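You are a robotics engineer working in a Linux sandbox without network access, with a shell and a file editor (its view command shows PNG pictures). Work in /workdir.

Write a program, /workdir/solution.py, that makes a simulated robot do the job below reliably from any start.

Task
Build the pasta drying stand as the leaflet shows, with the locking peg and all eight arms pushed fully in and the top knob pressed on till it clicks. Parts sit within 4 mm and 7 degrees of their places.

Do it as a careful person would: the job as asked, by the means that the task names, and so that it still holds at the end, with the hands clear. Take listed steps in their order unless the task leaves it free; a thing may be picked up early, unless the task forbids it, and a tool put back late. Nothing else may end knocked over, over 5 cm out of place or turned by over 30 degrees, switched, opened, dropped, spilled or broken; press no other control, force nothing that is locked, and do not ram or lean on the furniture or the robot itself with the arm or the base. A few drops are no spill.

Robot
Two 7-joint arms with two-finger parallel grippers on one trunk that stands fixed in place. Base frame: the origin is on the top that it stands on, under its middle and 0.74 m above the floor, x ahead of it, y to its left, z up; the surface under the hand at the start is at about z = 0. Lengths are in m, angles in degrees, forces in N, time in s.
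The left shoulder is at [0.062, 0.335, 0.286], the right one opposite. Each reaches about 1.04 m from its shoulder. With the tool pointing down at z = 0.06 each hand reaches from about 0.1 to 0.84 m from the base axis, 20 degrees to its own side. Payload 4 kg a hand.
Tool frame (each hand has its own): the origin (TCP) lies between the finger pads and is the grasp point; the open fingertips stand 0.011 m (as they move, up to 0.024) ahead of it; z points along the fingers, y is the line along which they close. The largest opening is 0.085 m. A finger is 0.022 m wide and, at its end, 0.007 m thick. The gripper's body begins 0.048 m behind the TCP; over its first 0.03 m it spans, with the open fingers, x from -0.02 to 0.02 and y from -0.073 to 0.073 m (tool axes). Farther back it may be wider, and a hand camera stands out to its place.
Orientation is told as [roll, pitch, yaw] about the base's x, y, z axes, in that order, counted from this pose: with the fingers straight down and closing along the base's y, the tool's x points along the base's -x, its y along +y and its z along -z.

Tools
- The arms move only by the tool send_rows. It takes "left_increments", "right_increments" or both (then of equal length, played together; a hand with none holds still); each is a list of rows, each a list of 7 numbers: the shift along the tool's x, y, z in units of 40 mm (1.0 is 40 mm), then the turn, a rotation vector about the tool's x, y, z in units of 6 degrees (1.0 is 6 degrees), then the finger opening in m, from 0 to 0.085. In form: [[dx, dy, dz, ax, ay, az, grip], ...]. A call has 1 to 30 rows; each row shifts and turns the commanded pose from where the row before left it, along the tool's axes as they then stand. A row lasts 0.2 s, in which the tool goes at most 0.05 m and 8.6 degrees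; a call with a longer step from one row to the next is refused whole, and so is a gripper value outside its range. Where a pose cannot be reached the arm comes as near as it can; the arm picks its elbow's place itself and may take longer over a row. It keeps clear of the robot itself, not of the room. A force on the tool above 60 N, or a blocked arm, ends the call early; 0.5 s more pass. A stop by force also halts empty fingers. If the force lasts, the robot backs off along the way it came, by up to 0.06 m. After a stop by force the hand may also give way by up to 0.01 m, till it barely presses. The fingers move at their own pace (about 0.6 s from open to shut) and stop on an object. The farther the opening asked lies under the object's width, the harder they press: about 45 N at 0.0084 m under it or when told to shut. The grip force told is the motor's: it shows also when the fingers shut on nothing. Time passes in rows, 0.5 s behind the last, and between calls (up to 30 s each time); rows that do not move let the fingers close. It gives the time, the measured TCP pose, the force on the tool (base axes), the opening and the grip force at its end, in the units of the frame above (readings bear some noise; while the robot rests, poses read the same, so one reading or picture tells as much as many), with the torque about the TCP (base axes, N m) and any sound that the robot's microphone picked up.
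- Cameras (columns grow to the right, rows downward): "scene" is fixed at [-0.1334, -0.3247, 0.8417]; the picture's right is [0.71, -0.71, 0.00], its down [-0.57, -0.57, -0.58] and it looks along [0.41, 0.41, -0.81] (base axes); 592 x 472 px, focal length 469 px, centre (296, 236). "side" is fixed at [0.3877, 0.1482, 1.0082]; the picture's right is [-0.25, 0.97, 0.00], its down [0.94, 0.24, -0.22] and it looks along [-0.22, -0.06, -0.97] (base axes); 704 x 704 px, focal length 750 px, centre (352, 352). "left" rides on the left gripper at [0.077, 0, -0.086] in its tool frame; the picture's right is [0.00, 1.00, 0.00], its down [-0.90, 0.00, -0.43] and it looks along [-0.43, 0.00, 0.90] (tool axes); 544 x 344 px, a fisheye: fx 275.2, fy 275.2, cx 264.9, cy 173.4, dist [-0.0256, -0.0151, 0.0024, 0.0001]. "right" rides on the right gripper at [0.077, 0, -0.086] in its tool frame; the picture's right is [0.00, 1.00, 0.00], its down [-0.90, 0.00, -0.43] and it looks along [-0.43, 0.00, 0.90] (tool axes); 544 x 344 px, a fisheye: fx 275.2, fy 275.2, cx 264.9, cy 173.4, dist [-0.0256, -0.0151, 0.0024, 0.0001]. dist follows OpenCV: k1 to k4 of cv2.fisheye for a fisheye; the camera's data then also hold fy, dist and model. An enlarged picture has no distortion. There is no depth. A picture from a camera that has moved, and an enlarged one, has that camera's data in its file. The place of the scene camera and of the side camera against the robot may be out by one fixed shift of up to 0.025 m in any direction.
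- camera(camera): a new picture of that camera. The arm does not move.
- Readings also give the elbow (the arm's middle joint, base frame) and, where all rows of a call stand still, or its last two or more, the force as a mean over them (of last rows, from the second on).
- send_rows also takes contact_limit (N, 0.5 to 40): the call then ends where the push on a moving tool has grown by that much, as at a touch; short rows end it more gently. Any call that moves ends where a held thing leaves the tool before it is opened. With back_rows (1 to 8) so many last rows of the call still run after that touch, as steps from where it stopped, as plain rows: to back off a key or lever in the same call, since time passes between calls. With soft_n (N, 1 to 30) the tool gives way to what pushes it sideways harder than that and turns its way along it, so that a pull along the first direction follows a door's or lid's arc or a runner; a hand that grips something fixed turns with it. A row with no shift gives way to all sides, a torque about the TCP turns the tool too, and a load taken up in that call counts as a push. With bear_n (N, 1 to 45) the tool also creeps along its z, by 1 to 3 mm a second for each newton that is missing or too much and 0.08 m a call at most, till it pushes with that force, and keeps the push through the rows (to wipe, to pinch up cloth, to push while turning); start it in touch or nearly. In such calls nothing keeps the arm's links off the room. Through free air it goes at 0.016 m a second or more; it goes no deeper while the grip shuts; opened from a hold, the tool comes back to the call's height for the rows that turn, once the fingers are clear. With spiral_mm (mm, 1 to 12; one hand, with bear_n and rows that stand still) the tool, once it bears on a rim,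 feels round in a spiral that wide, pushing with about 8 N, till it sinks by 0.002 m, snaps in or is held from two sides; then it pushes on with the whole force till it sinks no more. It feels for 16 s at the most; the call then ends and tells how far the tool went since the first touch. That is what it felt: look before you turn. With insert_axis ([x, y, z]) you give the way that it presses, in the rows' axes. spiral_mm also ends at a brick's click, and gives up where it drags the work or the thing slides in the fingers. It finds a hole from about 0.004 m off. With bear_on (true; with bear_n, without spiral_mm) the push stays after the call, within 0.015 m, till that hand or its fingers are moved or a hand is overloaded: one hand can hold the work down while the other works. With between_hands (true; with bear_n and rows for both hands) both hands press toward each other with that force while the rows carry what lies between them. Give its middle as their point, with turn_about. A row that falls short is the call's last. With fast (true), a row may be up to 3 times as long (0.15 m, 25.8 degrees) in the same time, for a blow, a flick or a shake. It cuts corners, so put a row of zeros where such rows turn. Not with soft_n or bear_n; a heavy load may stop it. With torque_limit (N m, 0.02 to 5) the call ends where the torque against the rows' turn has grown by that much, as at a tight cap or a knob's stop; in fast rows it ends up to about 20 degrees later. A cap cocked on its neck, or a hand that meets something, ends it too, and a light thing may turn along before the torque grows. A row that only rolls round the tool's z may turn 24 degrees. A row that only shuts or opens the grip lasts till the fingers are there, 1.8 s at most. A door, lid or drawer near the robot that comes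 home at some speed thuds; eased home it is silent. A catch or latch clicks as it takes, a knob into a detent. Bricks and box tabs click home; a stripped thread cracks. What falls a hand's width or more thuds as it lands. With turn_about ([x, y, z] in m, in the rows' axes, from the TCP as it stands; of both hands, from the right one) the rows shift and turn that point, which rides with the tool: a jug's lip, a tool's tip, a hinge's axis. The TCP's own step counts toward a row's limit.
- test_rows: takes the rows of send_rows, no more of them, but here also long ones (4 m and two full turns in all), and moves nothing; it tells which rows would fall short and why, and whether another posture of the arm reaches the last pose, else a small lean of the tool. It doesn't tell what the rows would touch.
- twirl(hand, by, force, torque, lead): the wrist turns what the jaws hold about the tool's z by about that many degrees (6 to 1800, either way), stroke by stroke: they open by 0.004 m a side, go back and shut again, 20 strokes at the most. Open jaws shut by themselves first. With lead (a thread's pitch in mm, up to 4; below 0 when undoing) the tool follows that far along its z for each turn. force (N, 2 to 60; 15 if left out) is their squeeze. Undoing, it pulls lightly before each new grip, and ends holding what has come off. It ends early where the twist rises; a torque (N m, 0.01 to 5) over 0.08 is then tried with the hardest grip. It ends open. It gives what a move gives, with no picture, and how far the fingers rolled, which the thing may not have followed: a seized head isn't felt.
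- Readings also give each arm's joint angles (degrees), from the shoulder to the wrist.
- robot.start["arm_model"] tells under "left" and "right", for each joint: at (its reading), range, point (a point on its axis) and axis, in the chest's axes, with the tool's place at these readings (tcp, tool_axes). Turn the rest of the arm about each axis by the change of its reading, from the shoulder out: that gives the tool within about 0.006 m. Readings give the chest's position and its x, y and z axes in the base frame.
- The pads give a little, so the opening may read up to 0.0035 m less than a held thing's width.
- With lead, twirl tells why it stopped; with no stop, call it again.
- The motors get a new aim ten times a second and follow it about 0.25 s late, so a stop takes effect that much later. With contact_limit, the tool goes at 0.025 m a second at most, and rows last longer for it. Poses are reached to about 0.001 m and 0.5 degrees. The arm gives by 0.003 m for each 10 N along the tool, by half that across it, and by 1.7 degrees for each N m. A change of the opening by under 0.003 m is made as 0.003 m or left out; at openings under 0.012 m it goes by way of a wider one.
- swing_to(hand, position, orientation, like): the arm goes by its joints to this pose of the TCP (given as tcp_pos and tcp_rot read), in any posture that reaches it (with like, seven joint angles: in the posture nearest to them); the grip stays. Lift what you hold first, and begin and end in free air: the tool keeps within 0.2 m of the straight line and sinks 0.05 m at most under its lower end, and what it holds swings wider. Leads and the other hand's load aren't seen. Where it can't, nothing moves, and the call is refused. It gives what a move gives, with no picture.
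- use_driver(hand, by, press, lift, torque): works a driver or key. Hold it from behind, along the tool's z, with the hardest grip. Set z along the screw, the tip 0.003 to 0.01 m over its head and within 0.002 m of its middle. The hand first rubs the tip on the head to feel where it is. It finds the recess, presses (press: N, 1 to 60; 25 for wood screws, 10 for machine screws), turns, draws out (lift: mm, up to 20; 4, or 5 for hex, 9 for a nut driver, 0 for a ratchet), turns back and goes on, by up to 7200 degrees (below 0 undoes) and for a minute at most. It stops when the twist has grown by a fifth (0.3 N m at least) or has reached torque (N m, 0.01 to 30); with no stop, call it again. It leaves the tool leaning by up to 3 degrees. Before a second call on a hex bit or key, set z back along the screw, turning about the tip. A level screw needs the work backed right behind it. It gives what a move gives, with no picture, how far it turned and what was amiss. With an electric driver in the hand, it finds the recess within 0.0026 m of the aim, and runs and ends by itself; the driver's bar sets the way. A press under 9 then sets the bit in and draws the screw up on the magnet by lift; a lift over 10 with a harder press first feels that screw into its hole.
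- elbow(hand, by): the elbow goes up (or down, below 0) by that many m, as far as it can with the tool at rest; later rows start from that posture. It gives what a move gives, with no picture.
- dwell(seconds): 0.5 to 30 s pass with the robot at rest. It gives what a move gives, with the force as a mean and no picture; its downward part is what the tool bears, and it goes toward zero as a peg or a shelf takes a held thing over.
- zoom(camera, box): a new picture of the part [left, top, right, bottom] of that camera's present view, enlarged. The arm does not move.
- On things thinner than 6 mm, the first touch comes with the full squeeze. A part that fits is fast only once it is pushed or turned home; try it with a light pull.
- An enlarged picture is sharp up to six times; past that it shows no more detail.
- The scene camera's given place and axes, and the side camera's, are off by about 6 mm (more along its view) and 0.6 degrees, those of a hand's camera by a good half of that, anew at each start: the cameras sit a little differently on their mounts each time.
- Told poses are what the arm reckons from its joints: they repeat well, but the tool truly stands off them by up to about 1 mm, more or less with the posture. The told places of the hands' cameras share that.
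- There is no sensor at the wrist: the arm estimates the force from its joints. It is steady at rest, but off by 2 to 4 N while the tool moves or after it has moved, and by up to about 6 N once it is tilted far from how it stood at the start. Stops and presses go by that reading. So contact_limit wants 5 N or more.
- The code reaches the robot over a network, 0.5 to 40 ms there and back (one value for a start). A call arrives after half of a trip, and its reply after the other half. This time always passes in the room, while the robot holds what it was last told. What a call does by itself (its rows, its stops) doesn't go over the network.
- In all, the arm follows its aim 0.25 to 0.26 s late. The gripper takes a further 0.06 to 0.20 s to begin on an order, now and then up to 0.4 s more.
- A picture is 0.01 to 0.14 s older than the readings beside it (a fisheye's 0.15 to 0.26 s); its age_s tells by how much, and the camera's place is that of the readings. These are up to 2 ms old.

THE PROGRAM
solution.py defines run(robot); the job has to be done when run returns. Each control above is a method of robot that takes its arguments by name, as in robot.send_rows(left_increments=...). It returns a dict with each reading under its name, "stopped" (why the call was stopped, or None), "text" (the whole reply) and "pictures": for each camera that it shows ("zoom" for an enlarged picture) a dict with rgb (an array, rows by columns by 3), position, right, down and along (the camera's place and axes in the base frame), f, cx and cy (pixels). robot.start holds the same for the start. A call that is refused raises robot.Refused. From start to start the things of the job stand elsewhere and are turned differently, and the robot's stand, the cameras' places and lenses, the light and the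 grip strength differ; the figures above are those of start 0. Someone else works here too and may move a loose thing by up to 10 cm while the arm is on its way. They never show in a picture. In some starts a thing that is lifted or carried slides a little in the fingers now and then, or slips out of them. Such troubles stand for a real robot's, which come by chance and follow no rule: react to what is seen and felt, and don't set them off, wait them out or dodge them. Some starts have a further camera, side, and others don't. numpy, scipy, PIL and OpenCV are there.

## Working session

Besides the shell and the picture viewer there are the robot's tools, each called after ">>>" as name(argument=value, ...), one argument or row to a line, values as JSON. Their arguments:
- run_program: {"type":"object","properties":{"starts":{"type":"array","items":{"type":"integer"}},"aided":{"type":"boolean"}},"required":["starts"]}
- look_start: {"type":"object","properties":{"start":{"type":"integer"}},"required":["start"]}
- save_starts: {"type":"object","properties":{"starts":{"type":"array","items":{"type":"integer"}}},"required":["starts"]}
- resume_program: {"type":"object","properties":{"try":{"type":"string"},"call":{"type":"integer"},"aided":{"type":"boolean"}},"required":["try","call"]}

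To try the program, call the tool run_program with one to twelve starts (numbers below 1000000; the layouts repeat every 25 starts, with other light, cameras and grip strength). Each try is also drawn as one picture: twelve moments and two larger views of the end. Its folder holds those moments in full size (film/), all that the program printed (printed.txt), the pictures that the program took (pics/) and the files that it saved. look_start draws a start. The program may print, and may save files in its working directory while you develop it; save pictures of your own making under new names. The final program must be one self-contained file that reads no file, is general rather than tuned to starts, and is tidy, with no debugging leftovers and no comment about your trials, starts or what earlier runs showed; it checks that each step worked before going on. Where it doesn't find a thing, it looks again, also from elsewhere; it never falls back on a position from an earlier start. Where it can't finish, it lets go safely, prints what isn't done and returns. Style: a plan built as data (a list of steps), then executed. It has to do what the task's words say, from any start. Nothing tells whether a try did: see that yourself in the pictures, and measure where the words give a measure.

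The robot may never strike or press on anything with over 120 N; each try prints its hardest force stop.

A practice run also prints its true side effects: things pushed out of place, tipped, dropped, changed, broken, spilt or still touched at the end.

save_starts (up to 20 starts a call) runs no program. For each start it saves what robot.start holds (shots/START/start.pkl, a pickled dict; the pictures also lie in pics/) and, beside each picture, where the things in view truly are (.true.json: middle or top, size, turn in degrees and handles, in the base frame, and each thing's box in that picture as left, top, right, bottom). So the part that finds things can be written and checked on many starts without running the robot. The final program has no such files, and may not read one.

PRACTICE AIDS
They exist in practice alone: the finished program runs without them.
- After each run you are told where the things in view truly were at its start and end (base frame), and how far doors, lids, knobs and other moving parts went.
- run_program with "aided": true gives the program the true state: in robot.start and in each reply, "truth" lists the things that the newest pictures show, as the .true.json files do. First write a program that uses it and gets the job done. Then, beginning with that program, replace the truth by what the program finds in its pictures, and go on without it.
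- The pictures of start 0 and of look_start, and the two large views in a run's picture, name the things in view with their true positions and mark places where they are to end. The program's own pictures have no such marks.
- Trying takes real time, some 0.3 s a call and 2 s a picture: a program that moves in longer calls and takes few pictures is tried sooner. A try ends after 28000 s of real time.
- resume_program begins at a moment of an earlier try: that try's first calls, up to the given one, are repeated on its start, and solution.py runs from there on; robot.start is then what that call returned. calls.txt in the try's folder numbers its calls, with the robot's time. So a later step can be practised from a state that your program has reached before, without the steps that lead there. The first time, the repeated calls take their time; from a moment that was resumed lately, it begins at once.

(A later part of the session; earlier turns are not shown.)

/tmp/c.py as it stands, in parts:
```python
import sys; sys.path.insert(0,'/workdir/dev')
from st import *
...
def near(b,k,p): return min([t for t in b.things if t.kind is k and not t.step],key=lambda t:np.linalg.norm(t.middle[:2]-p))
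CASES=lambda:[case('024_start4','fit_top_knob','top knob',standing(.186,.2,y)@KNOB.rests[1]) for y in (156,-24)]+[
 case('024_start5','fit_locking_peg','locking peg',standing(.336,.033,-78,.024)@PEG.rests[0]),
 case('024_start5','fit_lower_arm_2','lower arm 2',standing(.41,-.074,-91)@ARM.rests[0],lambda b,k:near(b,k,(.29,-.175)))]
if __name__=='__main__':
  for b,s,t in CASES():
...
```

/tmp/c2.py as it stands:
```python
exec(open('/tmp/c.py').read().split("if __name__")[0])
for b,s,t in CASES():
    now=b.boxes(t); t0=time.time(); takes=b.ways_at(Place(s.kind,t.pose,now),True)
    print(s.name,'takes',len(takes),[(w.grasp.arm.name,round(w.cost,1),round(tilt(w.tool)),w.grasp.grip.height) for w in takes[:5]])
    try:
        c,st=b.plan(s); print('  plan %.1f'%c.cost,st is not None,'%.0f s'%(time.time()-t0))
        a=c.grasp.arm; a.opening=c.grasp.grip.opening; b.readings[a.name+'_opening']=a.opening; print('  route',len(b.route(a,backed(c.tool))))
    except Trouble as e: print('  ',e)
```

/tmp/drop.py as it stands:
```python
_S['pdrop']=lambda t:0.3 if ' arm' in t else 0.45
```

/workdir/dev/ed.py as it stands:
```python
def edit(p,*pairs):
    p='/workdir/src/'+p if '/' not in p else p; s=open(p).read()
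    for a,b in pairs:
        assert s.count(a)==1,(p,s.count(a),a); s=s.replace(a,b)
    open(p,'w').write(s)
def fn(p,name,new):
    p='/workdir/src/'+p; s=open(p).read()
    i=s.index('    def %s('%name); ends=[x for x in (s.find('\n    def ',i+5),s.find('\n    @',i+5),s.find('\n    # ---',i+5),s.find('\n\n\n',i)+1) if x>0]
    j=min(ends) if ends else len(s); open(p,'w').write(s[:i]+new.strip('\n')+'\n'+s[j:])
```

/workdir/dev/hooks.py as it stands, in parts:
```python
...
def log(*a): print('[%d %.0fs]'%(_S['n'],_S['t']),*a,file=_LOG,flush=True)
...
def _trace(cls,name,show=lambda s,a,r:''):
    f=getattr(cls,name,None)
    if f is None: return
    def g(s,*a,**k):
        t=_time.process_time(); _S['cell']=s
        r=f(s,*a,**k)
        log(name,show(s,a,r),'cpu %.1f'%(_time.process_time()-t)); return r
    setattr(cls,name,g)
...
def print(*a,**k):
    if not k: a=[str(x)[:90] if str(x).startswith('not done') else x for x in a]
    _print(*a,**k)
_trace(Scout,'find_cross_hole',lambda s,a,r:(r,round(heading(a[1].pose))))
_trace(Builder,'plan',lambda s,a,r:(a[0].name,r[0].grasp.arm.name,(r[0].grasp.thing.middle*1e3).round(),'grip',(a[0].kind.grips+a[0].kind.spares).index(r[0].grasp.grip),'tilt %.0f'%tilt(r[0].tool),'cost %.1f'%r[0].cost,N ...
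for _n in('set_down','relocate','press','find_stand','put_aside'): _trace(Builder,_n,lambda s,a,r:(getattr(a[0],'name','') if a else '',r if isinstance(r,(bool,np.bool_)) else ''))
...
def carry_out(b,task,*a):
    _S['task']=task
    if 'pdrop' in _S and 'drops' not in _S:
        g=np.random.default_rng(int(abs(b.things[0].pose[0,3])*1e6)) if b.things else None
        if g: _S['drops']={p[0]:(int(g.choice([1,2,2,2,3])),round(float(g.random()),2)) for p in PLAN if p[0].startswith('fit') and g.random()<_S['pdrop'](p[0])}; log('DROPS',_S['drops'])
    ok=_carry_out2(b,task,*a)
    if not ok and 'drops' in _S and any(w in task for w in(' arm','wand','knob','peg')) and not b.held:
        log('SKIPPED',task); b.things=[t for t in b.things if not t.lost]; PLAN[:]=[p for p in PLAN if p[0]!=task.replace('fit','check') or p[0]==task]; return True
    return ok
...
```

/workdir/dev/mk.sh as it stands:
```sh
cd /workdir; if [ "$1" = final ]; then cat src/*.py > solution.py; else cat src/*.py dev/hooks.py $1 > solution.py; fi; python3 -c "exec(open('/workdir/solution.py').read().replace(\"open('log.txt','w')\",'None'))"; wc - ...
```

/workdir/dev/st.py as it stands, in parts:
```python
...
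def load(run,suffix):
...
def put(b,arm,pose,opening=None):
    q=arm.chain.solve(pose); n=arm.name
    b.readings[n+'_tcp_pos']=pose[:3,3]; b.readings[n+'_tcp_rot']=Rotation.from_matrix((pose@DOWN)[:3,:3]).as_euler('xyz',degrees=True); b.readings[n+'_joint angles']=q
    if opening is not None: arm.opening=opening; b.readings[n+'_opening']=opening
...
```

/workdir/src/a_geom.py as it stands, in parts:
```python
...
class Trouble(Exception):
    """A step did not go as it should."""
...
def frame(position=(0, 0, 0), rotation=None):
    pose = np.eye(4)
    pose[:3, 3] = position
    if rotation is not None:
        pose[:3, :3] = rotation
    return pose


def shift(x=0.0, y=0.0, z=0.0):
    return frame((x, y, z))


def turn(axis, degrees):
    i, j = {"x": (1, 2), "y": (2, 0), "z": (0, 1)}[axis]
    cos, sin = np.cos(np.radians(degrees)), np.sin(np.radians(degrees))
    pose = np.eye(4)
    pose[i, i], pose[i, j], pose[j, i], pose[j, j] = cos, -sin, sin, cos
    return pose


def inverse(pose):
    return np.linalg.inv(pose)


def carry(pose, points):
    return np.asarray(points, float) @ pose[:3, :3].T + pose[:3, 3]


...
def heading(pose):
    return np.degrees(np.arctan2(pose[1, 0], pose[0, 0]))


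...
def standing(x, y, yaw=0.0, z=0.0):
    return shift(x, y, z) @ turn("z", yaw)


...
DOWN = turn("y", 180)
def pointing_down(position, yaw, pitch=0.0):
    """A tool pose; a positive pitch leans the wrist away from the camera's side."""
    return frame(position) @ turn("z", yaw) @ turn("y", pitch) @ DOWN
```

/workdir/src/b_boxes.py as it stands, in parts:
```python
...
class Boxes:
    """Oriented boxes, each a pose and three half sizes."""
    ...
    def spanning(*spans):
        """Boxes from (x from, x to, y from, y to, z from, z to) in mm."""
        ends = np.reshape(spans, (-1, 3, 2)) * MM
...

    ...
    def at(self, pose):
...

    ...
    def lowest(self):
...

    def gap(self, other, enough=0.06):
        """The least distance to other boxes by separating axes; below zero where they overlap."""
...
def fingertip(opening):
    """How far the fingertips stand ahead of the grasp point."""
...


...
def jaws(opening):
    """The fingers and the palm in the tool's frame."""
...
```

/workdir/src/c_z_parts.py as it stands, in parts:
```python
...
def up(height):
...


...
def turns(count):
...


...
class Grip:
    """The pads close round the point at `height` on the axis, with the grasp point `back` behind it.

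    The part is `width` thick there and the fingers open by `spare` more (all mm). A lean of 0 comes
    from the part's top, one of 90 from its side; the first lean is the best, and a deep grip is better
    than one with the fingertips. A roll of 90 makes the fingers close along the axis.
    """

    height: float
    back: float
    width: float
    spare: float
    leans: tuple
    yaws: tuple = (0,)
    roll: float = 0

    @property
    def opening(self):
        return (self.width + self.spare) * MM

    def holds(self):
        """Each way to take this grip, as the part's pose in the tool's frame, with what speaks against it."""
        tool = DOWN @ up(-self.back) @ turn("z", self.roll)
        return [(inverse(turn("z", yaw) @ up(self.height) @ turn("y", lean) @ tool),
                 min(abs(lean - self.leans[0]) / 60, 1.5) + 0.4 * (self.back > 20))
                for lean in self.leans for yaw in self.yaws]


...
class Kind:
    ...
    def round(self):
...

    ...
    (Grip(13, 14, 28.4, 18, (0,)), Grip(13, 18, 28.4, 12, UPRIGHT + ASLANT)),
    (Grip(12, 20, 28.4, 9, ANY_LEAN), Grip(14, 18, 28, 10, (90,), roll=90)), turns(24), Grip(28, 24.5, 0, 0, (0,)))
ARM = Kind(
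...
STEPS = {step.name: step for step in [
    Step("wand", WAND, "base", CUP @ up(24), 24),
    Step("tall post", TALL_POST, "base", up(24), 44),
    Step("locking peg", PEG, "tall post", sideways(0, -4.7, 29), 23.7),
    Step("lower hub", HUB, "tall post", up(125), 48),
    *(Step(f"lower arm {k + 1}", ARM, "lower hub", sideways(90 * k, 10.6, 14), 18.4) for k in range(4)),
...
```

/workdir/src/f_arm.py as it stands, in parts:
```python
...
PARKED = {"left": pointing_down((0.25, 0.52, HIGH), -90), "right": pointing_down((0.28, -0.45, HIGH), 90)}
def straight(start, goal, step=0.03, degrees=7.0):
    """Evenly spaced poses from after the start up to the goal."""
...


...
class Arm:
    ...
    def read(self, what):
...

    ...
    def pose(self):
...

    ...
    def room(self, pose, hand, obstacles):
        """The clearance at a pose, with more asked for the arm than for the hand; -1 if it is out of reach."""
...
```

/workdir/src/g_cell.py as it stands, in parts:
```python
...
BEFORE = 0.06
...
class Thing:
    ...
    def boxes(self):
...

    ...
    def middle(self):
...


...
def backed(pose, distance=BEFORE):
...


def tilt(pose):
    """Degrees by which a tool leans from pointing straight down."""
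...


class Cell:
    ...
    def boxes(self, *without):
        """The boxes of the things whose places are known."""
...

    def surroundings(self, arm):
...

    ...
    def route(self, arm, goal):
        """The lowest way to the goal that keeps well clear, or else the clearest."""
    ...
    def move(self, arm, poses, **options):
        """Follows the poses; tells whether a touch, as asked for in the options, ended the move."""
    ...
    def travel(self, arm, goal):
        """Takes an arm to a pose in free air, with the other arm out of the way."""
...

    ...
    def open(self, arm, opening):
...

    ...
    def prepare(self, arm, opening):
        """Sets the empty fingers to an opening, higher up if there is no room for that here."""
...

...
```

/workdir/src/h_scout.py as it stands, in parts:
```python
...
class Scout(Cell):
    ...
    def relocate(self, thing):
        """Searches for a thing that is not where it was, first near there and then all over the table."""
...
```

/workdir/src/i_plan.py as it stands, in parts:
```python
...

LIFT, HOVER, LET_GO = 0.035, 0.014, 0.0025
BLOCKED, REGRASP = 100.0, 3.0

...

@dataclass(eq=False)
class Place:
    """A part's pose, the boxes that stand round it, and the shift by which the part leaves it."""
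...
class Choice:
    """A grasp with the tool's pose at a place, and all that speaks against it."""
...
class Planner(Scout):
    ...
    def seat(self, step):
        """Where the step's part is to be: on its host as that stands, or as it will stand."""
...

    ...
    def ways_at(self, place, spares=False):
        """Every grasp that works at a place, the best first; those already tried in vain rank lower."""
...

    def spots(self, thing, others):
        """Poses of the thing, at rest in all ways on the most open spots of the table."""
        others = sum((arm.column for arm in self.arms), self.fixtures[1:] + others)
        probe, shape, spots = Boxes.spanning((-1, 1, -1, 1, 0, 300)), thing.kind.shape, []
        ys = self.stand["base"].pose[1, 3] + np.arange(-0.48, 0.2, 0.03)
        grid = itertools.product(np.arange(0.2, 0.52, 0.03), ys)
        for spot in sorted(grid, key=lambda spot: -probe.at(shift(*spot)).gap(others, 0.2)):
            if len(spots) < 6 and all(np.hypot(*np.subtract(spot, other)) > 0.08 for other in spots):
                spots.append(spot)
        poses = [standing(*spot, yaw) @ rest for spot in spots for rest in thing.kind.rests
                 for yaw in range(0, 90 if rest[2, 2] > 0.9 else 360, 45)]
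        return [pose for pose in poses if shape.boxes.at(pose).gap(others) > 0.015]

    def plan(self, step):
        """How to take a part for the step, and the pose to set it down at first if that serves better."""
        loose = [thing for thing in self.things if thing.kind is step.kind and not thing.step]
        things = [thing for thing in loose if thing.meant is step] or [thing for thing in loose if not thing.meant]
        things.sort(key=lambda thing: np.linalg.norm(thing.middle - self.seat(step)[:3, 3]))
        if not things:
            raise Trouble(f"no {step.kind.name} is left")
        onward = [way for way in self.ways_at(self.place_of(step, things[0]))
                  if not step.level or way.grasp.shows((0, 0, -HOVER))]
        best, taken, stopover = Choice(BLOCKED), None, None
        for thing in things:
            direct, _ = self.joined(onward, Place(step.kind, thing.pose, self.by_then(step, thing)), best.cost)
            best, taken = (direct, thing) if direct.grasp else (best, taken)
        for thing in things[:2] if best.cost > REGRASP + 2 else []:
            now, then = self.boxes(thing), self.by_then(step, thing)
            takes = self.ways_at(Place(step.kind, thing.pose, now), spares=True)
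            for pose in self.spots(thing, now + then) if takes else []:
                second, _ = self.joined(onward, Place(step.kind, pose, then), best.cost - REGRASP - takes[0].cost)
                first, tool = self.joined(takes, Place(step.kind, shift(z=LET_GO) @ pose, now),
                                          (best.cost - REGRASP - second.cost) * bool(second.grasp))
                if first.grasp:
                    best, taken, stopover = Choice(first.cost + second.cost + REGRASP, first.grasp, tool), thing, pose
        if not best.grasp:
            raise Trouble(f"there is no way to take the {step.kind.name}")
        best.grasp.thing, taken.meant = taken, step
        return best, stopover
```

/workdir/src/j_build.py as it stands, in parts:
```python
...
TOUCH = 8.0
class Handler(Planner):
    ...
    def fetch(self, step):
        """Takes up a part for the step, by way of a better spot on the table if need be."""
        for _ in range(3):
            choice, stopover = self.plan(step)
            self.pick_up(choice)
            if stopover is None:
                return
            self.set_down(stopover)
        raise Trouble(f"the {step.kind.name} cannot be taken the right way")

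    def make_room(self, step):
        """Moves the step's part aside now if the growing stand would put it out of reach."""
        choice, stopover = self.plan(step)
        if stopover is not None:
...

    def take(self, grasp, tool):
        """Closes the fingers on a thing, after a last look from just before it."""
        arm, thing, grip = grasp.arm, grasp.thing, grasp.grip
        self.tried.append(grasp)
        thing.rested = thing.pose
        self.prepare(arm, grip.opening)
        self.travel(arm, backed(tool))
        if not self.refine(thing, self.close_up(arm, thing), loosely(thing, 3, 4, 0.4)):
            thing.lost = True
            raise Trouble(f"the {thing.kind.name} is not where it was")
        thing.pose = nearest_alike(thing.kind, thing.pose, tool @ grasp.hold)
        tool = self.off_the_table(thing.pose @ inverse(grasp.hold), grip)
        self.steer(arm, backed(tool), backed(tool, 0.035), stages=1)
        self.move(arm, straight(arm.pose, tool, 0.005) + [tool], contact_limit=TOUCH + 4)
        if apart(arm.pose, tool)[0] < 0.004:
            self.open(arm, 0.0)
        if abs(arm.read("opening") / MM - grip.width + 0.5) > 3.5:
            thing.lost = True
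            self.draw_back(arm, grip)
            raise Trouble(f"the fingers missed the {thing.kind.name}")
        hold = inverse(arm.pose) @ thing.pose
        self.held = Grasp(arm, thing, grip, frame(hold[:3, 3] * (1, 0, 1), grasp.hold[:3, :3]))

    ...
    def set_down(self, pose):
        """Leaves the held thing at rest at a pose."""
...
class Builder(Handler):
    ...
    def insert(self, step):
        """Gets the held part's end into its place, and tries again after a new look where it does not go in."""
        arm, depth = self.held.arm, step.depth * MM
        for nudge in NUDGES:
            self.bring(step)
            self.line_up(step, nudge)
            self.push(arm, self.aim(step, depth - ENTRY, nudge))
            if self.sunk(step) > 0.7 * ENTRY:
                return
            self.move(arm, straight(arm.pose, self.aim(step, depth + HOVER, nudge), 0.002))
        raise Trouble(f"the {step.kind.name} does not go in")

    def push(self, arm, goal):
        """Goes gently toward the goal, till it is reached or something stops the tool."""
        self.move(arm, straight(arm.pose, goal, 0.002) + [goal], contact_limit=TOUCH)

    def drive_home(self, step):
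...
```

```bash
cd /workdir/dev && python3 - <<'E'
from ed import *
edit('c_z_parts.py',('    roll: float = 0\n','    rolls: tuple = (0,)\n'),
('''        tool = DOWN @ up(-self.back) @ turn("z", self.roll)
        return [(inverse(turn("z", yaw) @ up(self.height) @ turn("y", lean) @ tool),
                 min(abs(lean - self.leans[0]) / 60, 1.5) + 0.4 * (self.back > 20))
                for lean in self.leans for yaw in self.yaws]
''','''        return [(inverse(turn("z", yaw) @ up(self.height) @ turn("y", lean) @ DOWN @ up(-self.back) @ turn("z", roll)),
                 min(abs(lean - self.leans[0]) / 60, 1.5) + 0.4 * (self.back > 20))
                for lean, yaw, roll in itertools.product(self.leans, self.yaws, self.rolls)]
'''),('Grip(14, 18, 28, 10, (90,), roll=90)), turns(24), Grip(28, 24.5, 0, 0, (0,)))','Grip(14, 19, 28, 10, (90,), rolls=(90, -90))),\n    turns(24), Grip(28, 24.5, 0, 0, (0,)))'))
E
cat > /workdir/dev/t_fall.py <<'E'
# Monte Carlo: can a fallen part be taken?  usage: t_fall.py SEED N [full]
import sys; sys.path.insert(0,'/workdir/dev')
from st import *
import collections
RUNS=['023_start1','023_start2','023_start3','023_start10','024_start4','022_start0','021_start7','021_start8']
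def sample(g):
    while True:
        run=RUNS[g.integers(len(RUNS))]; s=list(STEPS.values())[g.integers(len(STEPS))]
        try: b=load(run,'fit_'+s.name.replace(' ','_'))
        except (IndexError,StopIteration,ValueError): continue
        for a in b.arms: put(b,a,PARKED[a.name])
        c=[t for t in b.things if t.kind is s.kind and not t.step]; t=next((x for x in c if x.meant is s),None) or [x for x in c if not x.meant][0]; t.meant=s
        p0=t.middle[:2]; p1=carry(b.seat(s),s.kind.shape.middle)[:2]; others=b.boxes(t)+b.fixtures[1:]+b.arms[0].column+b.arms[1].column
        for _ in range(30):
            p=p0+(p1-p0)*g.random()+g.normal(size=2)*.045; rest=s.kind.rests[g.integers(len(s.kind.rests))]
            onbase=np.abs(carry(inverse(b.stand['base'].pose),(*p,0))[:2]).max()<.07
            t.pose=standing(*p,g.random()*360,.024*onbase)@rest
            if t.boxes.gap(others)>-.0015: return run,b,s,t
if __name__=='__main__':
    g=np.random.default_rng(int(sys.argv[1])); C=collections.Counter()
    for i in range(int(sys.argv[2])):
        run,b,s,t=sample(g); t0=time.time()
        if len(sys.argv)>3:
            try:
                c,st=b.plan(s); a=c.grasp.arm; a.opening=c.grasp.grip.opening; b.readings[a.name+'_opening']=a.opening; res='ok'; b.route(a,backed(c.tool))
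            except Trouble as e: res=str(e)
        else: res='ok' if b.ways_at(Place(s.kind,t.pose,b.boxes(t)),True) else 'none'
        C[s.kind.name,res=='ok']+=1
        if res!='ok': print(i,run,s.name,res,(t.middle*1e3).round(),'base-rel',(carry(inverse(b.stand['base'].pose),t.middle)*1e3).round(),'up %.1f'%t.pose[2,2],'gap %.0f'%(t.boxes.at(up(3)).gap(b.boxes(t))*1e3),'%.0fs'%(time.time()-t0),flush=True)
    print(sorted(C.items()))
E
cd /workdir; python3 /tmp/c2.py 2>&1 | head -6; (python3 dev/t_fall.py 1 110 > /tmp/f1.txt & python3 dev/t_fall.py 2 110 > /tmp/f2.txt; wait); cat /tmp/f1.txt /tmp/f2.txt
```

```text
top knob takes 0 []
   there is no way to take the top knob
top knob takes 0 []
   there is no way to take the top knob
locking peg takes 14 [('left', np.float64(2.8), 12, 76), ('left', np.float64(3.1), 12, 60), ('right', np.float64(3.2), 12, 76), ('left', np.float64(3.3), 2, 76), ('right', np.float64(3.3), 2, 76)]
  plan 7.9 True 14 s
4 023_start1 upper hub none [354. 157.  53.] base-rel [-52.   2.  53.] up 0.0 gap 3 1s
6 024_start4 upper hub none [145.  73.  29.] base-rel [ -41. -130.   29.] up 0.0 gap 22 1s
13 023_start10 upper arm 4 none [243.   3.   6.] base-rel [ 92. -90.   6.] up 0.0 gap 17 4s
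19 024_start4 upper hub none [340.  99.  53.] base-rel [ 3. 63. 53.] up 0.0 gap 3 1s
21 022_start0 lower arm 3 none [282. 176.  30.] base-rel [ 28. -23.  29.] up 0.0 gap 2 3s
30 024_start4 lower arm 2 none [ 276. -120.    6.] base-rel [187. -71.   7.] up 0.0 gap 16 3s
31 024_start4 upper arm 1 none [392. -79.   6.] base-rel [187.  47.   5.] up 0.0 gap 2 3s
34 023_start3 short post none [216. 103.  67.] base-rel [-11. -61.  66.] up 1.0 gap 2 0s
38 023_start1 upper arm 4 none [385.  19.   6.] base-rel [87. 24.  6.] up 0.0 gap -1 3s
41 024_start4 wand none [293. 290.   6.] base-rel [-193.   85.    6.] up 0.0 gap 3 2s
60 021_start8 lower arm 2 none [ 259. -187.    6.] base-rel [ 231. -159.    7.] up 0.0 gap -2 3s
63 023_start1 lower arm 2 none [440.  30.   6.] base-rel [80. 80.  6.] up 0.0 gap 1 3s
68 023_start1 upper arm 3 none [292. 127.  30.] base-rel [-26. -62.  30.] up 0.0 gap 1 3s
72 021_start7 upper arm 1 none [306.  13.   6.] base-rel [110.  36.   6.] up 0.0 gap 22 3s
80 021_start8 wand none [304. 176.   6.] base-rel [-85.  28.   6.] up 0.0 gap 2 2s
81 021_start7 upper arm 4 none [263.   6.   6.] base-rel [139.   4.   7.] up 0.0 gap -1 4s
86 021_start8 upper arm 4 none [290.  50.  30.] base-rel [ 24. -36.  29.] up 0.0 gap 2 3s
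87 023_start10 upper arm 3 none [145.  64.   6.] base-rel [  19. -181.    6.] up 0.0 gap 47 3s
89 021_start7 lower arm 4 none [257.  -8.   6.] base-rel [155.   5.   7.] up 0.0 gap 32 3s
92 023_start10 tall post none [536.  -9.  86.] base-rel [138. 198.  85.] up 1.0 gap 0 0s
106 023_start10 wand none [429. 178.   6.] base-rel [-61. 114.   6.] up 0.0 gap 15 2s
[(('drying arm', False), 13), (('drying arm', True), 47), (('hub', False), 3), (('hub', True), 16), (('locking peg', True), 7), (('noodle wand', False), 3), (('noodle wand', True), 6), (('short post', False), 1), (('short post', True), 4), (('tall post', False), 1), (('tall post', True), 6), (('top knob', True), 3)]
2 023_start3 locking peg none [ 272. -144.    6.] base-rel [242. -45.   6.] up 0.0 gap -4 2s
4 022_start0 short post none [328.  81.  17.] base-rel [127.  12.  17.] up 0.0 gap 6 0s
6 023_start1 short post none [300. 273.  17.] base-rel [-171.  -44.   16.] up 0.0 gap 9 0s
7 023_start3 upper hub none [ 98. 125.  14.] base-rel [ -52. -172.   13.] up 1.0 gap 60 1s
10 024_start4 lower arm 1 none [ 232. -213.    6.] base-rel [ 258. -147.    6.] up 0.0 gap -4 3s
13 021_start8 lower arm 4 none [342.  71.  30.] base-rel [26. 21. 30.] up 0.0 gap 2 3s
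19 023_start10 lower arm 4 none [237.  16.   6.] base-rel [ 77. -95.   6.] up 0.0 gap 9 3s
20 022_start0 top knob none [268. 311.  14.] base-rel [-107.  -22.   13.] up 0.0 gap 13 2s
21 022_start0 upper arm 4 none [252.  92.   6.] base-rel [107. -63.   6.] up 0.0 gap 10 3s
23 021_start7 upper arm 1 none [275. -12.   6.] base-rel [148.  22.   6.] up 0.0 gap 22 3s
26 023_start1 lower arm 3 none [323.  -6.   6.] base-rel [108. -40.   6.] up 0.0 gap 8 3s
27 022_start0 upper hub none [301. 261.  53.] base-rel [-54.   5.  52.] up 0.0 gap 2 1s
33 021_start7 upper arm 3 none [324.  84.  30.] base-rel [40. 14. 30.] up 0.0 gap -3 3s
41 023_start10 upper hub none [328. 162.  53.] base-rel [-57.  12.  53.] up 0.0 gap 3 1s
42 021_start7 upper arm 3 none [329.  72.  30.] base-rel [47. 25. 30.] up 0.0 gap 3 3s
43 023_start10 short post none [328. 163.  67.] base-rel [-58.  11.  67.] up 1.0 gap 3 0s
46 022_start0 top knob none [344. 162.  38.] base-rel [49. 36. 37.] up 1.0 gap 2 2s
48 023_start1 upper arm 1 none [378. -41.   6.] base-rel [145.  15.   7.] up 0.0 gap 14 3s
50 023_start2 upper arm 3 none [156. 114.   6.] base-rel [-81. -70.   5.] up 0.0 gap -1 3s
53 023_start2 lower hub none [182. 170.  14.] base-rel [-116.  -22.   14.] up 1.0 gap 9 1s
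58 023_start1 lower hub none [342. 221.  29.] base-rel [-117.   -7.   28.] up 0.0 gap 10 1s
59 021_start8 top knob none [220. 191.  14.] base-rel [-133.  -43.   14.] up 1.0 gap 38 2s
66 021_start8 top knob none [224. 223.  14.] base-rel [-160.  -27.   15.] up 0.0 gap 60 2s
68 023_start10 upper hub none [348. 156.  53.] base-rel [-48.  31.  53.] up 0.0 gap 0 1s
77 023_start10 upper arm 3 none [286. 255.   6.] base-rel [-154.  -18.    5.] up 0.0 gap 9 3s
80 021_start7 short post none [396. 174.  41.] base-rel [-75.  25.  40.] up 0.0 gap 2 0s
92 022_start0 lower arm 3 none [270.  40.   6.] base-rel [162. -52.   6.] up 0.0 gap 9 3s
93 023_start1 upper arm 2 none [ 366. -113.    6.] base-rel [217.  -2.   6.] up 0.0 gap 1 3s
94 023_start3 upper arm 2 none [282. -78.   6.] base-rel [179. -23.   6.] up 0.0 gap 5 3s
[(('drying arm', False), 14), (('drying arm', True), 43), (('hub', False), 6), (('hub', True), 11), (('locking peg', False), 1), (('locking peg', True), 5), (('noodle wand', True), 4), (('short post', False), 4), (('short post', True), 5), (('tall post', True), 7), (('top knob', False), 4), (('top knob', True), 6)]
```

```bash
cd /workdir/dev && python3 - <<'E'
from ed import *
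edit('i_plan.py',
('LIFT, HOVER, LET_GO = 0.035, 0.014, 0.0025\n','LIFT, HOVER, LET_GO, STROKE = 0.035, 0.014, 0.0025, 0.07\n'),
('''    def spots(self, thing, others):
        """Poses of the thing, at rest in all ways on the most open spots of the table."""
        others = sum((arm.column for arm in self.arms), self.fixtures[1:] + others)
        probe, shape, spots = Boxes.spanning((-1, 1, -1, 1, 0, 300)), thing.kind.shape, []
''','''    def with_furniture(self, boxes):
        """The boxes and all that stands fixed on the table."""
        return sum((arm.column for arm in self.arms), self.fixtures[1:] + boxes)

    def spots(self, thing, others):
        """Poses of the thing, at rest in all ways on the most open spots of the table."""
        others, shape, spots = self.with_furniture(others), thing.kind.shape, []
'''),
('key=lambda spot: -probe.at(shift(*spot)).gap(others, 0.2)):','key=lambda spot: -openness(spot, others)):'),
('''@dataclass(eq=False)
class Place:''','''def openness(spot, boxes):
    """How far it is from the vertical through a spot on the table to the nearest of the boxes."""
    return Boxes.spanning((-1, 1, -1, 1, 0, 300)).at(shift(*spot[:2])).gap(boxes, 0.2)


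@dataclass(eq=False)
class Place:'''),
('''        """How to take a part for the step, and the pose to set it down at first if that serves better."""
''','''        """A part for the step, how to take it, if at all, and a pose to set it down at first if that serves better."""
'''),
('''        best, taken, stopover = Choice(BLOCKED), None, None
''','''        if not onward:
            raise Trouble(f"no hand can get at the place of the {step.name}")
        best, taken, stopover = Choice(BLOCKED), things[0], None
'''),
('''        if not best.grasp:
            raise Trouble(f"there is no way to take the {step.kind.name}")
        best.grasp.thing, taken.meant = taken, step
        return best, stopover
''','''        taken.meant = step
        return taken, best, stopover

    def strokes(self, thing):
        """The free level shifts of a thing, those that end in the most open place first."""
        others = self.with_furniture(self.boxes(thing))
        yaw = heading(thing.pose if abs(thing.pose[2, 2]) > 0.7 else thing.pose @ turn("y", 90))
        strokes = [turn("z", yaw + more)[:3, 0] * STROKE for more in range(0, 360, 30)]
        least = min(0, thing.boxes.at(up(3)).gap(others)) - 0.002
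        strokes = [stroke for stroke in strokes if thing.boxes.at(frame(stroke / 3) @ up(3)).gap(others) > least
                   and thing.boxes.at(frame(stroke) @ up(3)).gap(others) > least]
        return sorted(strokes, key=lambda stroke: -openness(thing.middle + stroke, others))

    def way_to_rake(self, thing):
        """An arm, its pose with the shut fingertips behind the thing, and the stroke that then pushes it out."""
        fingers, boxes, around = jaws(0.0), thing.boxes, self.boxes(thing)
        for stroke in self.strokes(thing):
            for pitch, yaw, roll in itertools.product((0, 20, 40, 60), range(0, 360, 30), (0, 90, 180, 270)):
                tool = pointing_down(thing.middle, yaw, pitch) @ turn("z", roll) @ shift(z=-fingertip(0))
                tool = shift(z=max(0, boxes.lowest()) + 0.003 - fingers.at(tool).lowest()) @ tool
                behind = (frame(-stroke * share) @ tool for share in np.arange(0.2, 2, 0.1))
                tool = next((pose for pose in behind if fingers.at(pose).gap(boxes) > 0.004), tool)
                poses = [frame(stroke * share) @ pose for share in (0, 1, 0.5) for pose in (tool, backed(tool))]
                for arm in self.arms:
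                    obstacles = around + self.surroundings(arm)
                    if all(arm.room(pose, fingers, obstacles) > 0.001 for pose in poses) \\
                            and fingers.at(backed(tool, BEFORE / 2)).gap(boxes) > 0.002:
                        return arm, tool, stroke
        raise Trouble(f"there is no way to get at the {thing.kind.name}")
'''))
edit('j_build.py',
('''            choice, stopover = self.plan(step)
            self.pick_up(choice)
''','''            thing, choice, stopover = self.plan(step)
            if not choice.grasp:
                self.rake(thing)
                continue
            self.pick_up(thing, choice)
'''),
('        for _ in range(3):\n            thing, choice','        for _ in range(4):\n            thing, choice'),
('''        choice, stopover = self.plan(step)
        if stopover is not None:
            self.pick_up(choice)
            self.set_down(stopover)

    def pick_up(self, choice):
        self.take(choice.grasp, choice.tool)
        arm, load = self.held.arm, self.held.thing.boxes
        lift = shift(z=LIFT if load.at(shift(z=LIFT)).gap(self.boxes()) > 0 else 2 * LIFT)
''','''        thing, choice, stopover = self.plan(step)
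        if stopover is not None:
            self.pick_up(thing, choice)
            self.set_down(stopover)

    def rake(self, thing):
        """Pushes a thing that the fingers cannot get round toward a more open place."""
        arm, tool, stroke = self.way_to_rake(thing)
        self.prepare(arm, 0.0)
        self.travel(arm, backed(tool))
        thing.lost, thing.rested = True, thing.pose
        self.push(arm, tool)
        self.push(arm, frame(stroke) @ arm.pose)
        self.move(arm, straight(arm.pose, backed(arm.pose), 0.01))
        self.relocate(thing)

    def push(self, arm, goal):
        """Goes gently toward the goal, till it is reached or something stops the tool."""
        self.move(arm, straight(arm.pose, goal, 0.002) + [goal], contact_limit=TOUCH)

    def pick_up(self, thing, choice):
        arm = choice.grasp.arm
        self.take(thing, choice.grasp, choice.tool)
        lift = shift(z=LIFT if thing.boxes.at(shift(z=LIFT)).gap(self.boxes()) > 0 else 2 * LIFT)
'''),
('''    def take(self, grasp, tool):''','''    def take(self, thing, grasp, tool):'''),
('arm, thing, grip = grasp.arm, grasp.thing, grasp.grip\n','arm, grip = grasp.arm, grasp.grip\n'),
('''        raise Trouble(f"the {step.kind.name} does not go in")

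    def push(self, arm, goal):
        """Goes gently toward the goal, till it is reached or something stops the tool."""
        self.move(arm, straight(arm.pose, goal, 0.002) + [goal], contact_limit=TOUCH)
''','''        raise Trouble(f"the {step.kind.name} does not go in")
'''))
import re
s=open('hooks.py').read()
i=s.index("_trace(Builder,'plan'"); j=s.index('\n',i)
s=s[:i]+"""_trace(Builder,'plan',lambda s,a,r:(a[0].name,(r[0].middle*1e3).round(),r[1].grasp and (r[1].grasp.arm.name,'grip',(a[0].kind.grips+a[0].kind.spares).index(r[1].grasp.grip),'tilt %.0f'%tilt(r[1].tool),'cost %.1f'%r[1].cost),None if r[2] is None else r[2][:3,3]))
_trace(Builder,'way_to_rake',lambda s,a,r:(r[0].name,r[1][:3,3]*1e3,round(tilt(r[1])),r[2]*1e3))"""+s[j:]
open('hooks.py','w').write(s)
s=open('t_fall.py').read()
i=s.index("        if len(sys.argv)>3:"); j=s.index("        C[s.kind")
s=s[:i]+"""        res='ok'
        for k in range(4):
            if b.ways_at(Place(s.kind,t.pose,b.boxes(t)),True): break
            try:
                a,tool,st=b.way_to_rake(t); a.opening=0.; b.readings[a.name+'_opening']=0.; b.route(a,backed(tool)); t.pose=frame(st)@t.pose; res='raked %d (tilt %d)'%(k+1,tilt(tool))
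                if t.boxes.lowest()>.02 and np.abs(carry(inverse(b.stand['base'].pose),t.middle)[:2]).max()>.075: t.pose=up(-24)@t.pose
            except Trouble as e: res='FAIL '+str(e)[:22]; break
        else: res='FAIL still'
"""+s[j:].replace("res=='ok']","res[:4]]")
open('t_fall.py','w').write(s)
E
cd /workdir; grep -n "Grasp(" src/*.py | head; (python3 dev/t_fall.py 1 110 > /tmp/f1.txt & python3 dev/t_fall.py 2 110 > /tmp/f2.txt; wait); cat /tmp/f1.txt /tmp/f2.txt | cut -c1-150
```

```text
src/i_plan.py:93:            way = self.working_at(place, Grasp(arm, None, grip, hold))
src/j_build.py:73:        self.held = Grasp(arm, thing, grip, frame(hold[:3, 3] * (1, 0, 1), grasp.hold[:3, :3]))
src/j_build.py:294:        return min(self.working_at(place, Grasp(arm, thing, grip, hold))
4 023_start1 upper hub FAIL there is no way to get [354. 157.  53.] base-rel [-52.   2.  53.] up 0.0 gap 3 5s
6 024_start4 upper hub FAIL there is no way to get [145.  73.  29.] base-rel [ -41. -130.   29.] up 0.0 gap 22 7s
13 023_start10 upper arm 4 raked 1 (tilt 39) [175. -14.   6.] base-rel [ 101. -160.    6.] up 0.0 gap 26 9s
19 024_start4 upper hub FAIL there is no way to get [403.  68.  29.] base-rel [ 54. 110.  30.] up 0.0 gap -9 6s
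21 022_start0 lower arm 3 FAIL there is no way to get [352. 173.  30.] base-rel [39. 46. 29.] up 0.0 gap 2 13s
30 024_start4 lower arm 2 raked 1 (tilt 19) [ 206. -118.    6.] base-rel [ 161. -136.    6.] up 0.0 gap 37 7s
31 024_start4 upper arm 1 FAIL there is no way to get [392. -79.   6.] base-rel [187.  47.   5.] up 0.0 gap 2 5s
34 023_start3 short post FAIL there is no way to get [204.  34.  43.] base-rel [ 55. -84.  42.] up 1.0 gap -13 11s
38 023_start1 upper arm 4 FAIL there is no way to get [385.  19.   6.] base-rel [87. 24.  6.] up 0.0 gap -1 6s
41 024_start4 wand FAIL there is no way to get [293. 290.   6.] base-rel [-193.   85.    6.] up 0.0 gap 3 4s
60 021_start8 lower arm 2 FAIL there is no way to get [ 259. -187.    6.] base-rel [ 231. -159.    7.] up 0.0 gap -2 10s
63 023_start1 lower arm 2 FAIL there is no way to get [440.  30.   6.] base-rel [80. 80.  6.] up 0.0 gap 1 6s
68 023_start1 upper arm 3 FAIL the left arm has no cl [292. 127.  30.] base-rel [-26. -62.  30.] up 0.0 gap 1 8s
72 021_start7 upper arm 1 raked 1 (tilt 59) [347. -44.   6.] base-rel [138. 101.   7.] up 0.0 gap 46 7s
80 021_start8 wand FAIL there is no way to get [304. 176.   6.] base-rel [-85.  28.   6.] up 0.0 gap 2 4s
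81 021_start7 upper arm 4 FAIL the left arm has no cl [263.   6.   6.] base-rel [139.   4.   7.] up 0.0 gap -1 5s
86 021_start8 upper arm 4 FAIL there is no way to get [290.  50.  30.] base-rel [ 24. -36.  29.] up 0.0 gap 2 8s
87 023_start10 upper arm 3 raked 1 (tilt 39) [141.  -6.   6.] base-rel [  88. -193.    6.] up 0.0 gap 49 7s
89 021_start7 lower arm 4 raked 1 (tilt 39) [322. -36.   6.] base-rel [144.  75.   7.] up 0.0 gap 49 7s
92 023_start10 tall post FAIL there is no way to get [536.  -9.  86.] base-rel [138. 198.  85.] up 1.0 gap 0 3s
106 023_start10 wand raked 1 (tilt 0) [447. 111.   6.] base-rel [  9. 124.   6.] up 0.0 gap 9 3s
[(('drying arm', 'FAIL'), 8), (('drying arm', 'ok'), 47), (('drying arm', 'rake'), 5), (('hub', 'FAIL'), 3), (('hub', 'ok'), 16), (('locking peg', 'ok
2 023_start3 locking peg FAIL there is no way to get [ 272. -144.    6.] base-rel [242. -45.   6.] up 0.0 gap -4 10s
4 022_start0 short post raked 1 (tilt 59) [340.  12.  17.] base-rel [197.  16.  17.] up 0.0 gap 51 2s
6 023_start1 short post raked 1 (tilt 39) [290. 342.  17.] base-rel [-241.  -50.   16.] up 0.0 gap 34 1s
7 023_start3 upper hub FAIL the left arm has no cl [ 98. 125.  14.] base-rel [ -52. -172.   13.] up 1.0 gap 60 4s
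10 024_start4 lower arm 1 FAIL there is no way to get [ 232. -213.    6.] base-rel [ 258. -147.    6.] up 0.0 gap -4 12s
13 021_start8 lower arm 4 FAIL there is no way to get [342.  71.  30.] base-rel [26. 21. 30.] up 0.0 gap 2 8s
19 023_start10 lower arm 4 raked 1 (tilt 59) [167.  16.   6.] base-rel [  70. -165.    6.] up 0.0 gap 42 7s
20 022_start0 top knob raked 1 (tilt 59) [336. 326.  14.] base-rel [-114.   48.   13.] up 0.0 gap 19 4s
21 022_start0 upper arm 4 raked 1 (tilt 39) [183. 101.   6.] base-rel [  90. -131.    6.] up 0.0 gap 17 7s
23 021_start7 upper arm 1 raked 1 (tilt 19) [220. -56.   6.] base-rel [214.  -1.   6.] up 0.0 gap 60 7s
26 023_start1 lower arm 3 FAIL the left arm has no cl [323.  -6.   6.] base-rel [108. -40.   6.] up 0.0 gap 8 8s
27 022_start0 upper hub FAIL there is no way to get [301. 261.  53.] base-rel [-54.   5.  52.] up 0.0 gap 2 5s
33 021_start7 upper arm 3 FAIL there is no way to get [324.  84.  30.] base-rel [40. 14. 30.] up 0.0 gap -3 9s
41 023_start10 upper hub FAIL there is no way to get [328. 162.  53.] base-rel [-57.  12.  53.] up 0.0 gap 3 5s
42 021_start7 upper arm 3 raked 2 (tilt 59) [312. -67.   6.] base-rel [173.  85.   6.] up 0.0 gap 45 11s
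43 023_start10 short post FAIL there is no way to get [328. 163.  67.] base-rel [-58.  11.  67.] up 1.0 gap 3 6s
46 022_start0 top knob FAIL there is no way to get [344. 162.  38.] base-rel [49. 36. 37.] up 1.0 gap 2 6s
48 023_start1 upper arm 1 FAIL there is no way to get [391.  -7.   6.] base-rel [112.  30.   7.] up 0.0 gap -0 19s
50 023_start2 upper arm 3 FAIL there is no way to get [156. 114.   6.] base-rel [-81. -70.   5.] up 0.0 gap -1 7s
53 023_start2 lower hub raked 2 (tilt 0) [154. 193.  14.] base-rel [-150.  -35.   14.] up 1.0 gap 43 5s
58 023_start1 lower hub raked 1 (tilt 19) [412. 227.  29.] base-rel [-119.   63.   28.] up 0.0 gap 12 3s
59 021_start8 top knob raked 1 (tilt 59) [182. 250.  14.] base-rel [-202.  -54.   15.] up 1.0 gap 60 5s
66 021_start8 top knob raked 1 (tilt 59) [188. 283.  14.] base-rel [-230.  -36.   15.] up 0.0 gap 60 4s
68 023_start10 upper hub FAIL there is no way to get [291. 196.  29.] base-rel [-94. -22.  29.] up 0.0 gap -12 8s
77 023_start10 upper arm 3 raked 1 (tilt 59) [217. 267.   6.] base-rel [-174.  -85.    5.] up 0.0 gap 29 6s
80 021_start7 short post FAIL there is no way to get [396. 174.  41.] base-rel [-75.  25.  40.] up 0.0 gap 2 4s
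92 022_start0 lower arm 3 raked 3 (tilt 19) [305.   2.   6.] base-rel [203. -22.   6.] up 0.0 gap 10 14s
93 023_start1 upper arm 2 FAIL there is no way to get [ 366. -113.    6.] base-rel [217.  -2.   6.] up 0.0 gap 1 5s
94 023_start3 upper arm 2 raked 1 (tilt 19) [ 318. -138.    6.] base-rel [244.   3.   6.] up 0.0 gap 36 6s
[(('drying arm', 'FAIL'), 7), (('drying arm', 'ok'), 43), (('drying arm', 'rake'), 7), (('hub', 'FAIL'), 4), (('hub', 'ok'), 11), (('hub', 'rake'), 2)
```

```bash
cd /workdir/dev && python3 - <<'E'
from ed import *
fn('i_plan.py','way_to_rake','''
    def ways_to_rake(self, thing):
        """Arms with poses that put the shut fingertips behind the thing, and the strokes that then push it out."""
        fingers, boxes, around = jaws(0.0), thing.boxes, self.boxes(thing)
        for aside, stroke, pitch, yaw, roll in itertools.product(
                (0, -0.1, 0.1), self.strokes(thing), (0, 20, 40, 60), range(0, 360, 30), (0, 90, 180, 270)):
            tool = pointing_down(thing.middle + aside * np.cross(stroke, (0, 0, 1)), yaw, pitch)
            tool = backed(tool @ turn("z", roll), fingertip(0))
            tool = shift(z=max(0, boxes.lowest()) + 0.003 - fingers.at(tool).lowest()) @ tool
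            behind = (frame(-stroke * share) @ tool for share in np.arange(0.2, 2, 0.1))
            tool = next((pose for pose in behind if fingers.at(pose).gap(boxes) > 0.004), tool)
            if fingers.at(backed(tool, BEFORE / 2)).gap(boxes) < 0.002:
                continue
            poses = [frame(stroke * share) @ pose for share in (0, 1, 0.5) for pose in (tool, backed(tool))]
            for arm in self.arms:
                if all(arm.room(pose, fingers, around + self.surroundings(arm)) > 0.001 for pose in poses):
                    yield arm, tool, stroke
''')
fn('j_build.py','rake','''
    def rake(self, thing):
        """Pushes a thing that the fingers cannot get round toward a more open place."""
        for arm, tool, stroke in itertools.islice(self.ways_to_rake(thing), 12):
            with contextlib.suppress(Trouble):
                self.prepare(arm, 0.0)
                self.travel(arm, backed(tool))
                break
        else:
            raise Trouble(f"there is no way to get at the {thing.kind.name}")
        thing.lost, thing.rested = True, thing.pose
        self.push(arm, tool)
        self.push(arm, frame(stroke) @ arm.pose)
        self.move(arm, straight(arm.pose, backed(arm.pose), 0.01))
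        self.relocate(thing)
''')
s=open('hooks.py').read()
s=s.replace("_trace(Builder,'way_to_rake',lambda s,a,r:(r[0].name,r[1][:3,3]*1e3,round(tilt(r[1])),r[2]*1e3))","_trace(Builder,'rake',lambda s,a,r:a[0].middle*1e3)")
s=s.replace("log('SKIPPED',task);","log('SKIPPED',task); print('DEV SKIP',task);")
open('hooks.py','w').write(s)
s=open('t_fall.py').read()
s=s.replace("""a,tool,st=b.way_to_rake(t); a.opening=0.; b.readings[a.name+'_opening']=0.; b.route(a,backed(tool)); t.pose""","""
                for a,tool,st in itertools.islice(b.ways_to_rake(t),12):
                    a.opening=0.; b.readings[a.name+'_opening']=0.
                    with contextlib.suppress(Trouble): b.route(a,backed(tool)); break
                else: raise Trouble('no rake')
                t.pose""")
open('t_fall.py','w').write(s)
E
cd /workdir; (python3 dev/t_fall.py 1 110 > /tmp/f1.txt & python3 dev/t_fall.py 2 110 > /tmp/f2.txt; wait); cat /tmp/f1.txt /tmp/f2.txt | grep FAIL | cut -c1-130;  echo "_S['pdrop']=lambda t:0.35 if ' arm' in t else 0.45" > /tmp/drop.py; sh dev/mk.sh /tmp/drop.py
```

```text
4 023_start1 upper hub FAIL no rake [354. 157.  53.] base-rel [-52.   2.  53.] up 0.0 gap 3 12s
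19 024_start4 upper hub FAIL no rake [403.  68.  29.] base-rel [ 54. 110.  30.] up 0.0 gap -9 10s
21 022_start0 lower arm 3 FAIL no rake [352. 173.  30.] base-rel [39. 46. 29.] up 0.0 gap 2 20s
31 024_start4 upper arm 1 FAIL no rake [392. -79.   6.] base-rel [187.  47.   5.] up 0.0 gap 2 11s
38 023_start1 upper arm 4 FAIL no rake [385.  19.   6.] base-rel [87. 24.  6.] up 0.0 gap -1 12s
41 024_start4 wand FAIL no rake [293. 290.   6.] base-rel [-193.   85.    6.] up 0.0 gap 3 8s
60 021_start8 lower arm 2 FAIL no rake [ 259. -187.    6.] base-rel [ 231. -159.    7.] up 0.0 gap -2 26s
68 023_start1 upper arm 3 FAIL still [292. 127.  30.] base-rel [-26. -62.  30.] up 0.0 gap 1 40s
80 021_start8 wand FAIL still [304. 176.   6.] base-rel [-85.  28.   6.] up 0.0 gap 2 16s
86 021_start8 upper arm 4 FAIL no rake [290.  50.  30.] base-rel [ 24. -36.  29.] up 0.0 gap 2 19s
92 023_start10 tall post FAIL no rake [536.  -9.  86.] base-rel [138. 198.  85.] up 1.0 gap 0 8s
[(('drying arm', 'FAIL'), 6), (('drying arm', 'ok'), 47), (('drying arm', 'rake'), 7), (('hub', 'FAIL'), 2), (('hub', 'ok'), 16), 
2 023_start3 locking peg FAIL no rake [ 284. -213.    6.] base-rel [312. -44.   6.] up 0.0 gap -0 22s
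7 023_start3 upper hub FAIL no rake [167. 112.  14.] base-rel [ -28. -107.   13.] up 1.0 gap -2 28s
10 024_start4 lower arm 1 FAIL no rake [ 232. -213.    6.] base-rel [ 258. -147.    6.] up 0.0 gap -4 30s
13 021_start8 lower arm 4 FAIL no rake [342.  71.  30.] base-rel [26. 21. 30.] up 0.0 gap 2 17s
33 021_start7 upper arm 3 FAIL no rake [383. 122.  30.] base-rel [-24.  44.  30.] up 0.0 gap 0 29s
41 023_start10 upper hub FAIL no rake [298. 225.  29.] base-rel [-123.  -11.   29.] up 0.0 gap 6 21s
46 022_start0 top knob FAIL no rake [344. 162.  38.] base-rel [49. 36. 37.] up 1.0 gap 2 15s
48 023_start1 upper arm 1 FAIL no rake [391.  -7.   6.] base-rel [112.  30.   7.] up 0.0 gap -0 26s
50 023_start2 upper arm 3 FAIL no rake [156. 114.   6.] base-rel [-81. -70.   5.] up 0.0 gap -1 13s
68 023_start10 upper hub FAIL no rake [291. 196.  29.] base-rel [-94. -22.  29.] up 0.0 gap -12 15s
80 021_start7 short post FAIL no rake [396. 174.  41.] base-rel [-75.  25.  40.] up 0.0 gap 2 11s
[(('drying arm', 'FAIL'), 5), (('drying arm', 'ok'), 43), (('drying arm', 'rake'), 9), (('hub', 'FAIL'), 3), (('hub', 'ok'), 11), 
2060 solution.py
```

```bash
cd /workdir && tail -3 solution.py | cut -c1-160 && python3 -m py_compile solution.py && echo compiled
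```

```text
    return ok
_trace(Scout,'whereabouts',lambda s,a,r:[(carry(p,a[0].kind.shape.middle)*1e3).round().tolist() for p in r[:5]])
_S['pdrop']=lambda t:0.35 if ' arm' in t else 0.45
compiled
```

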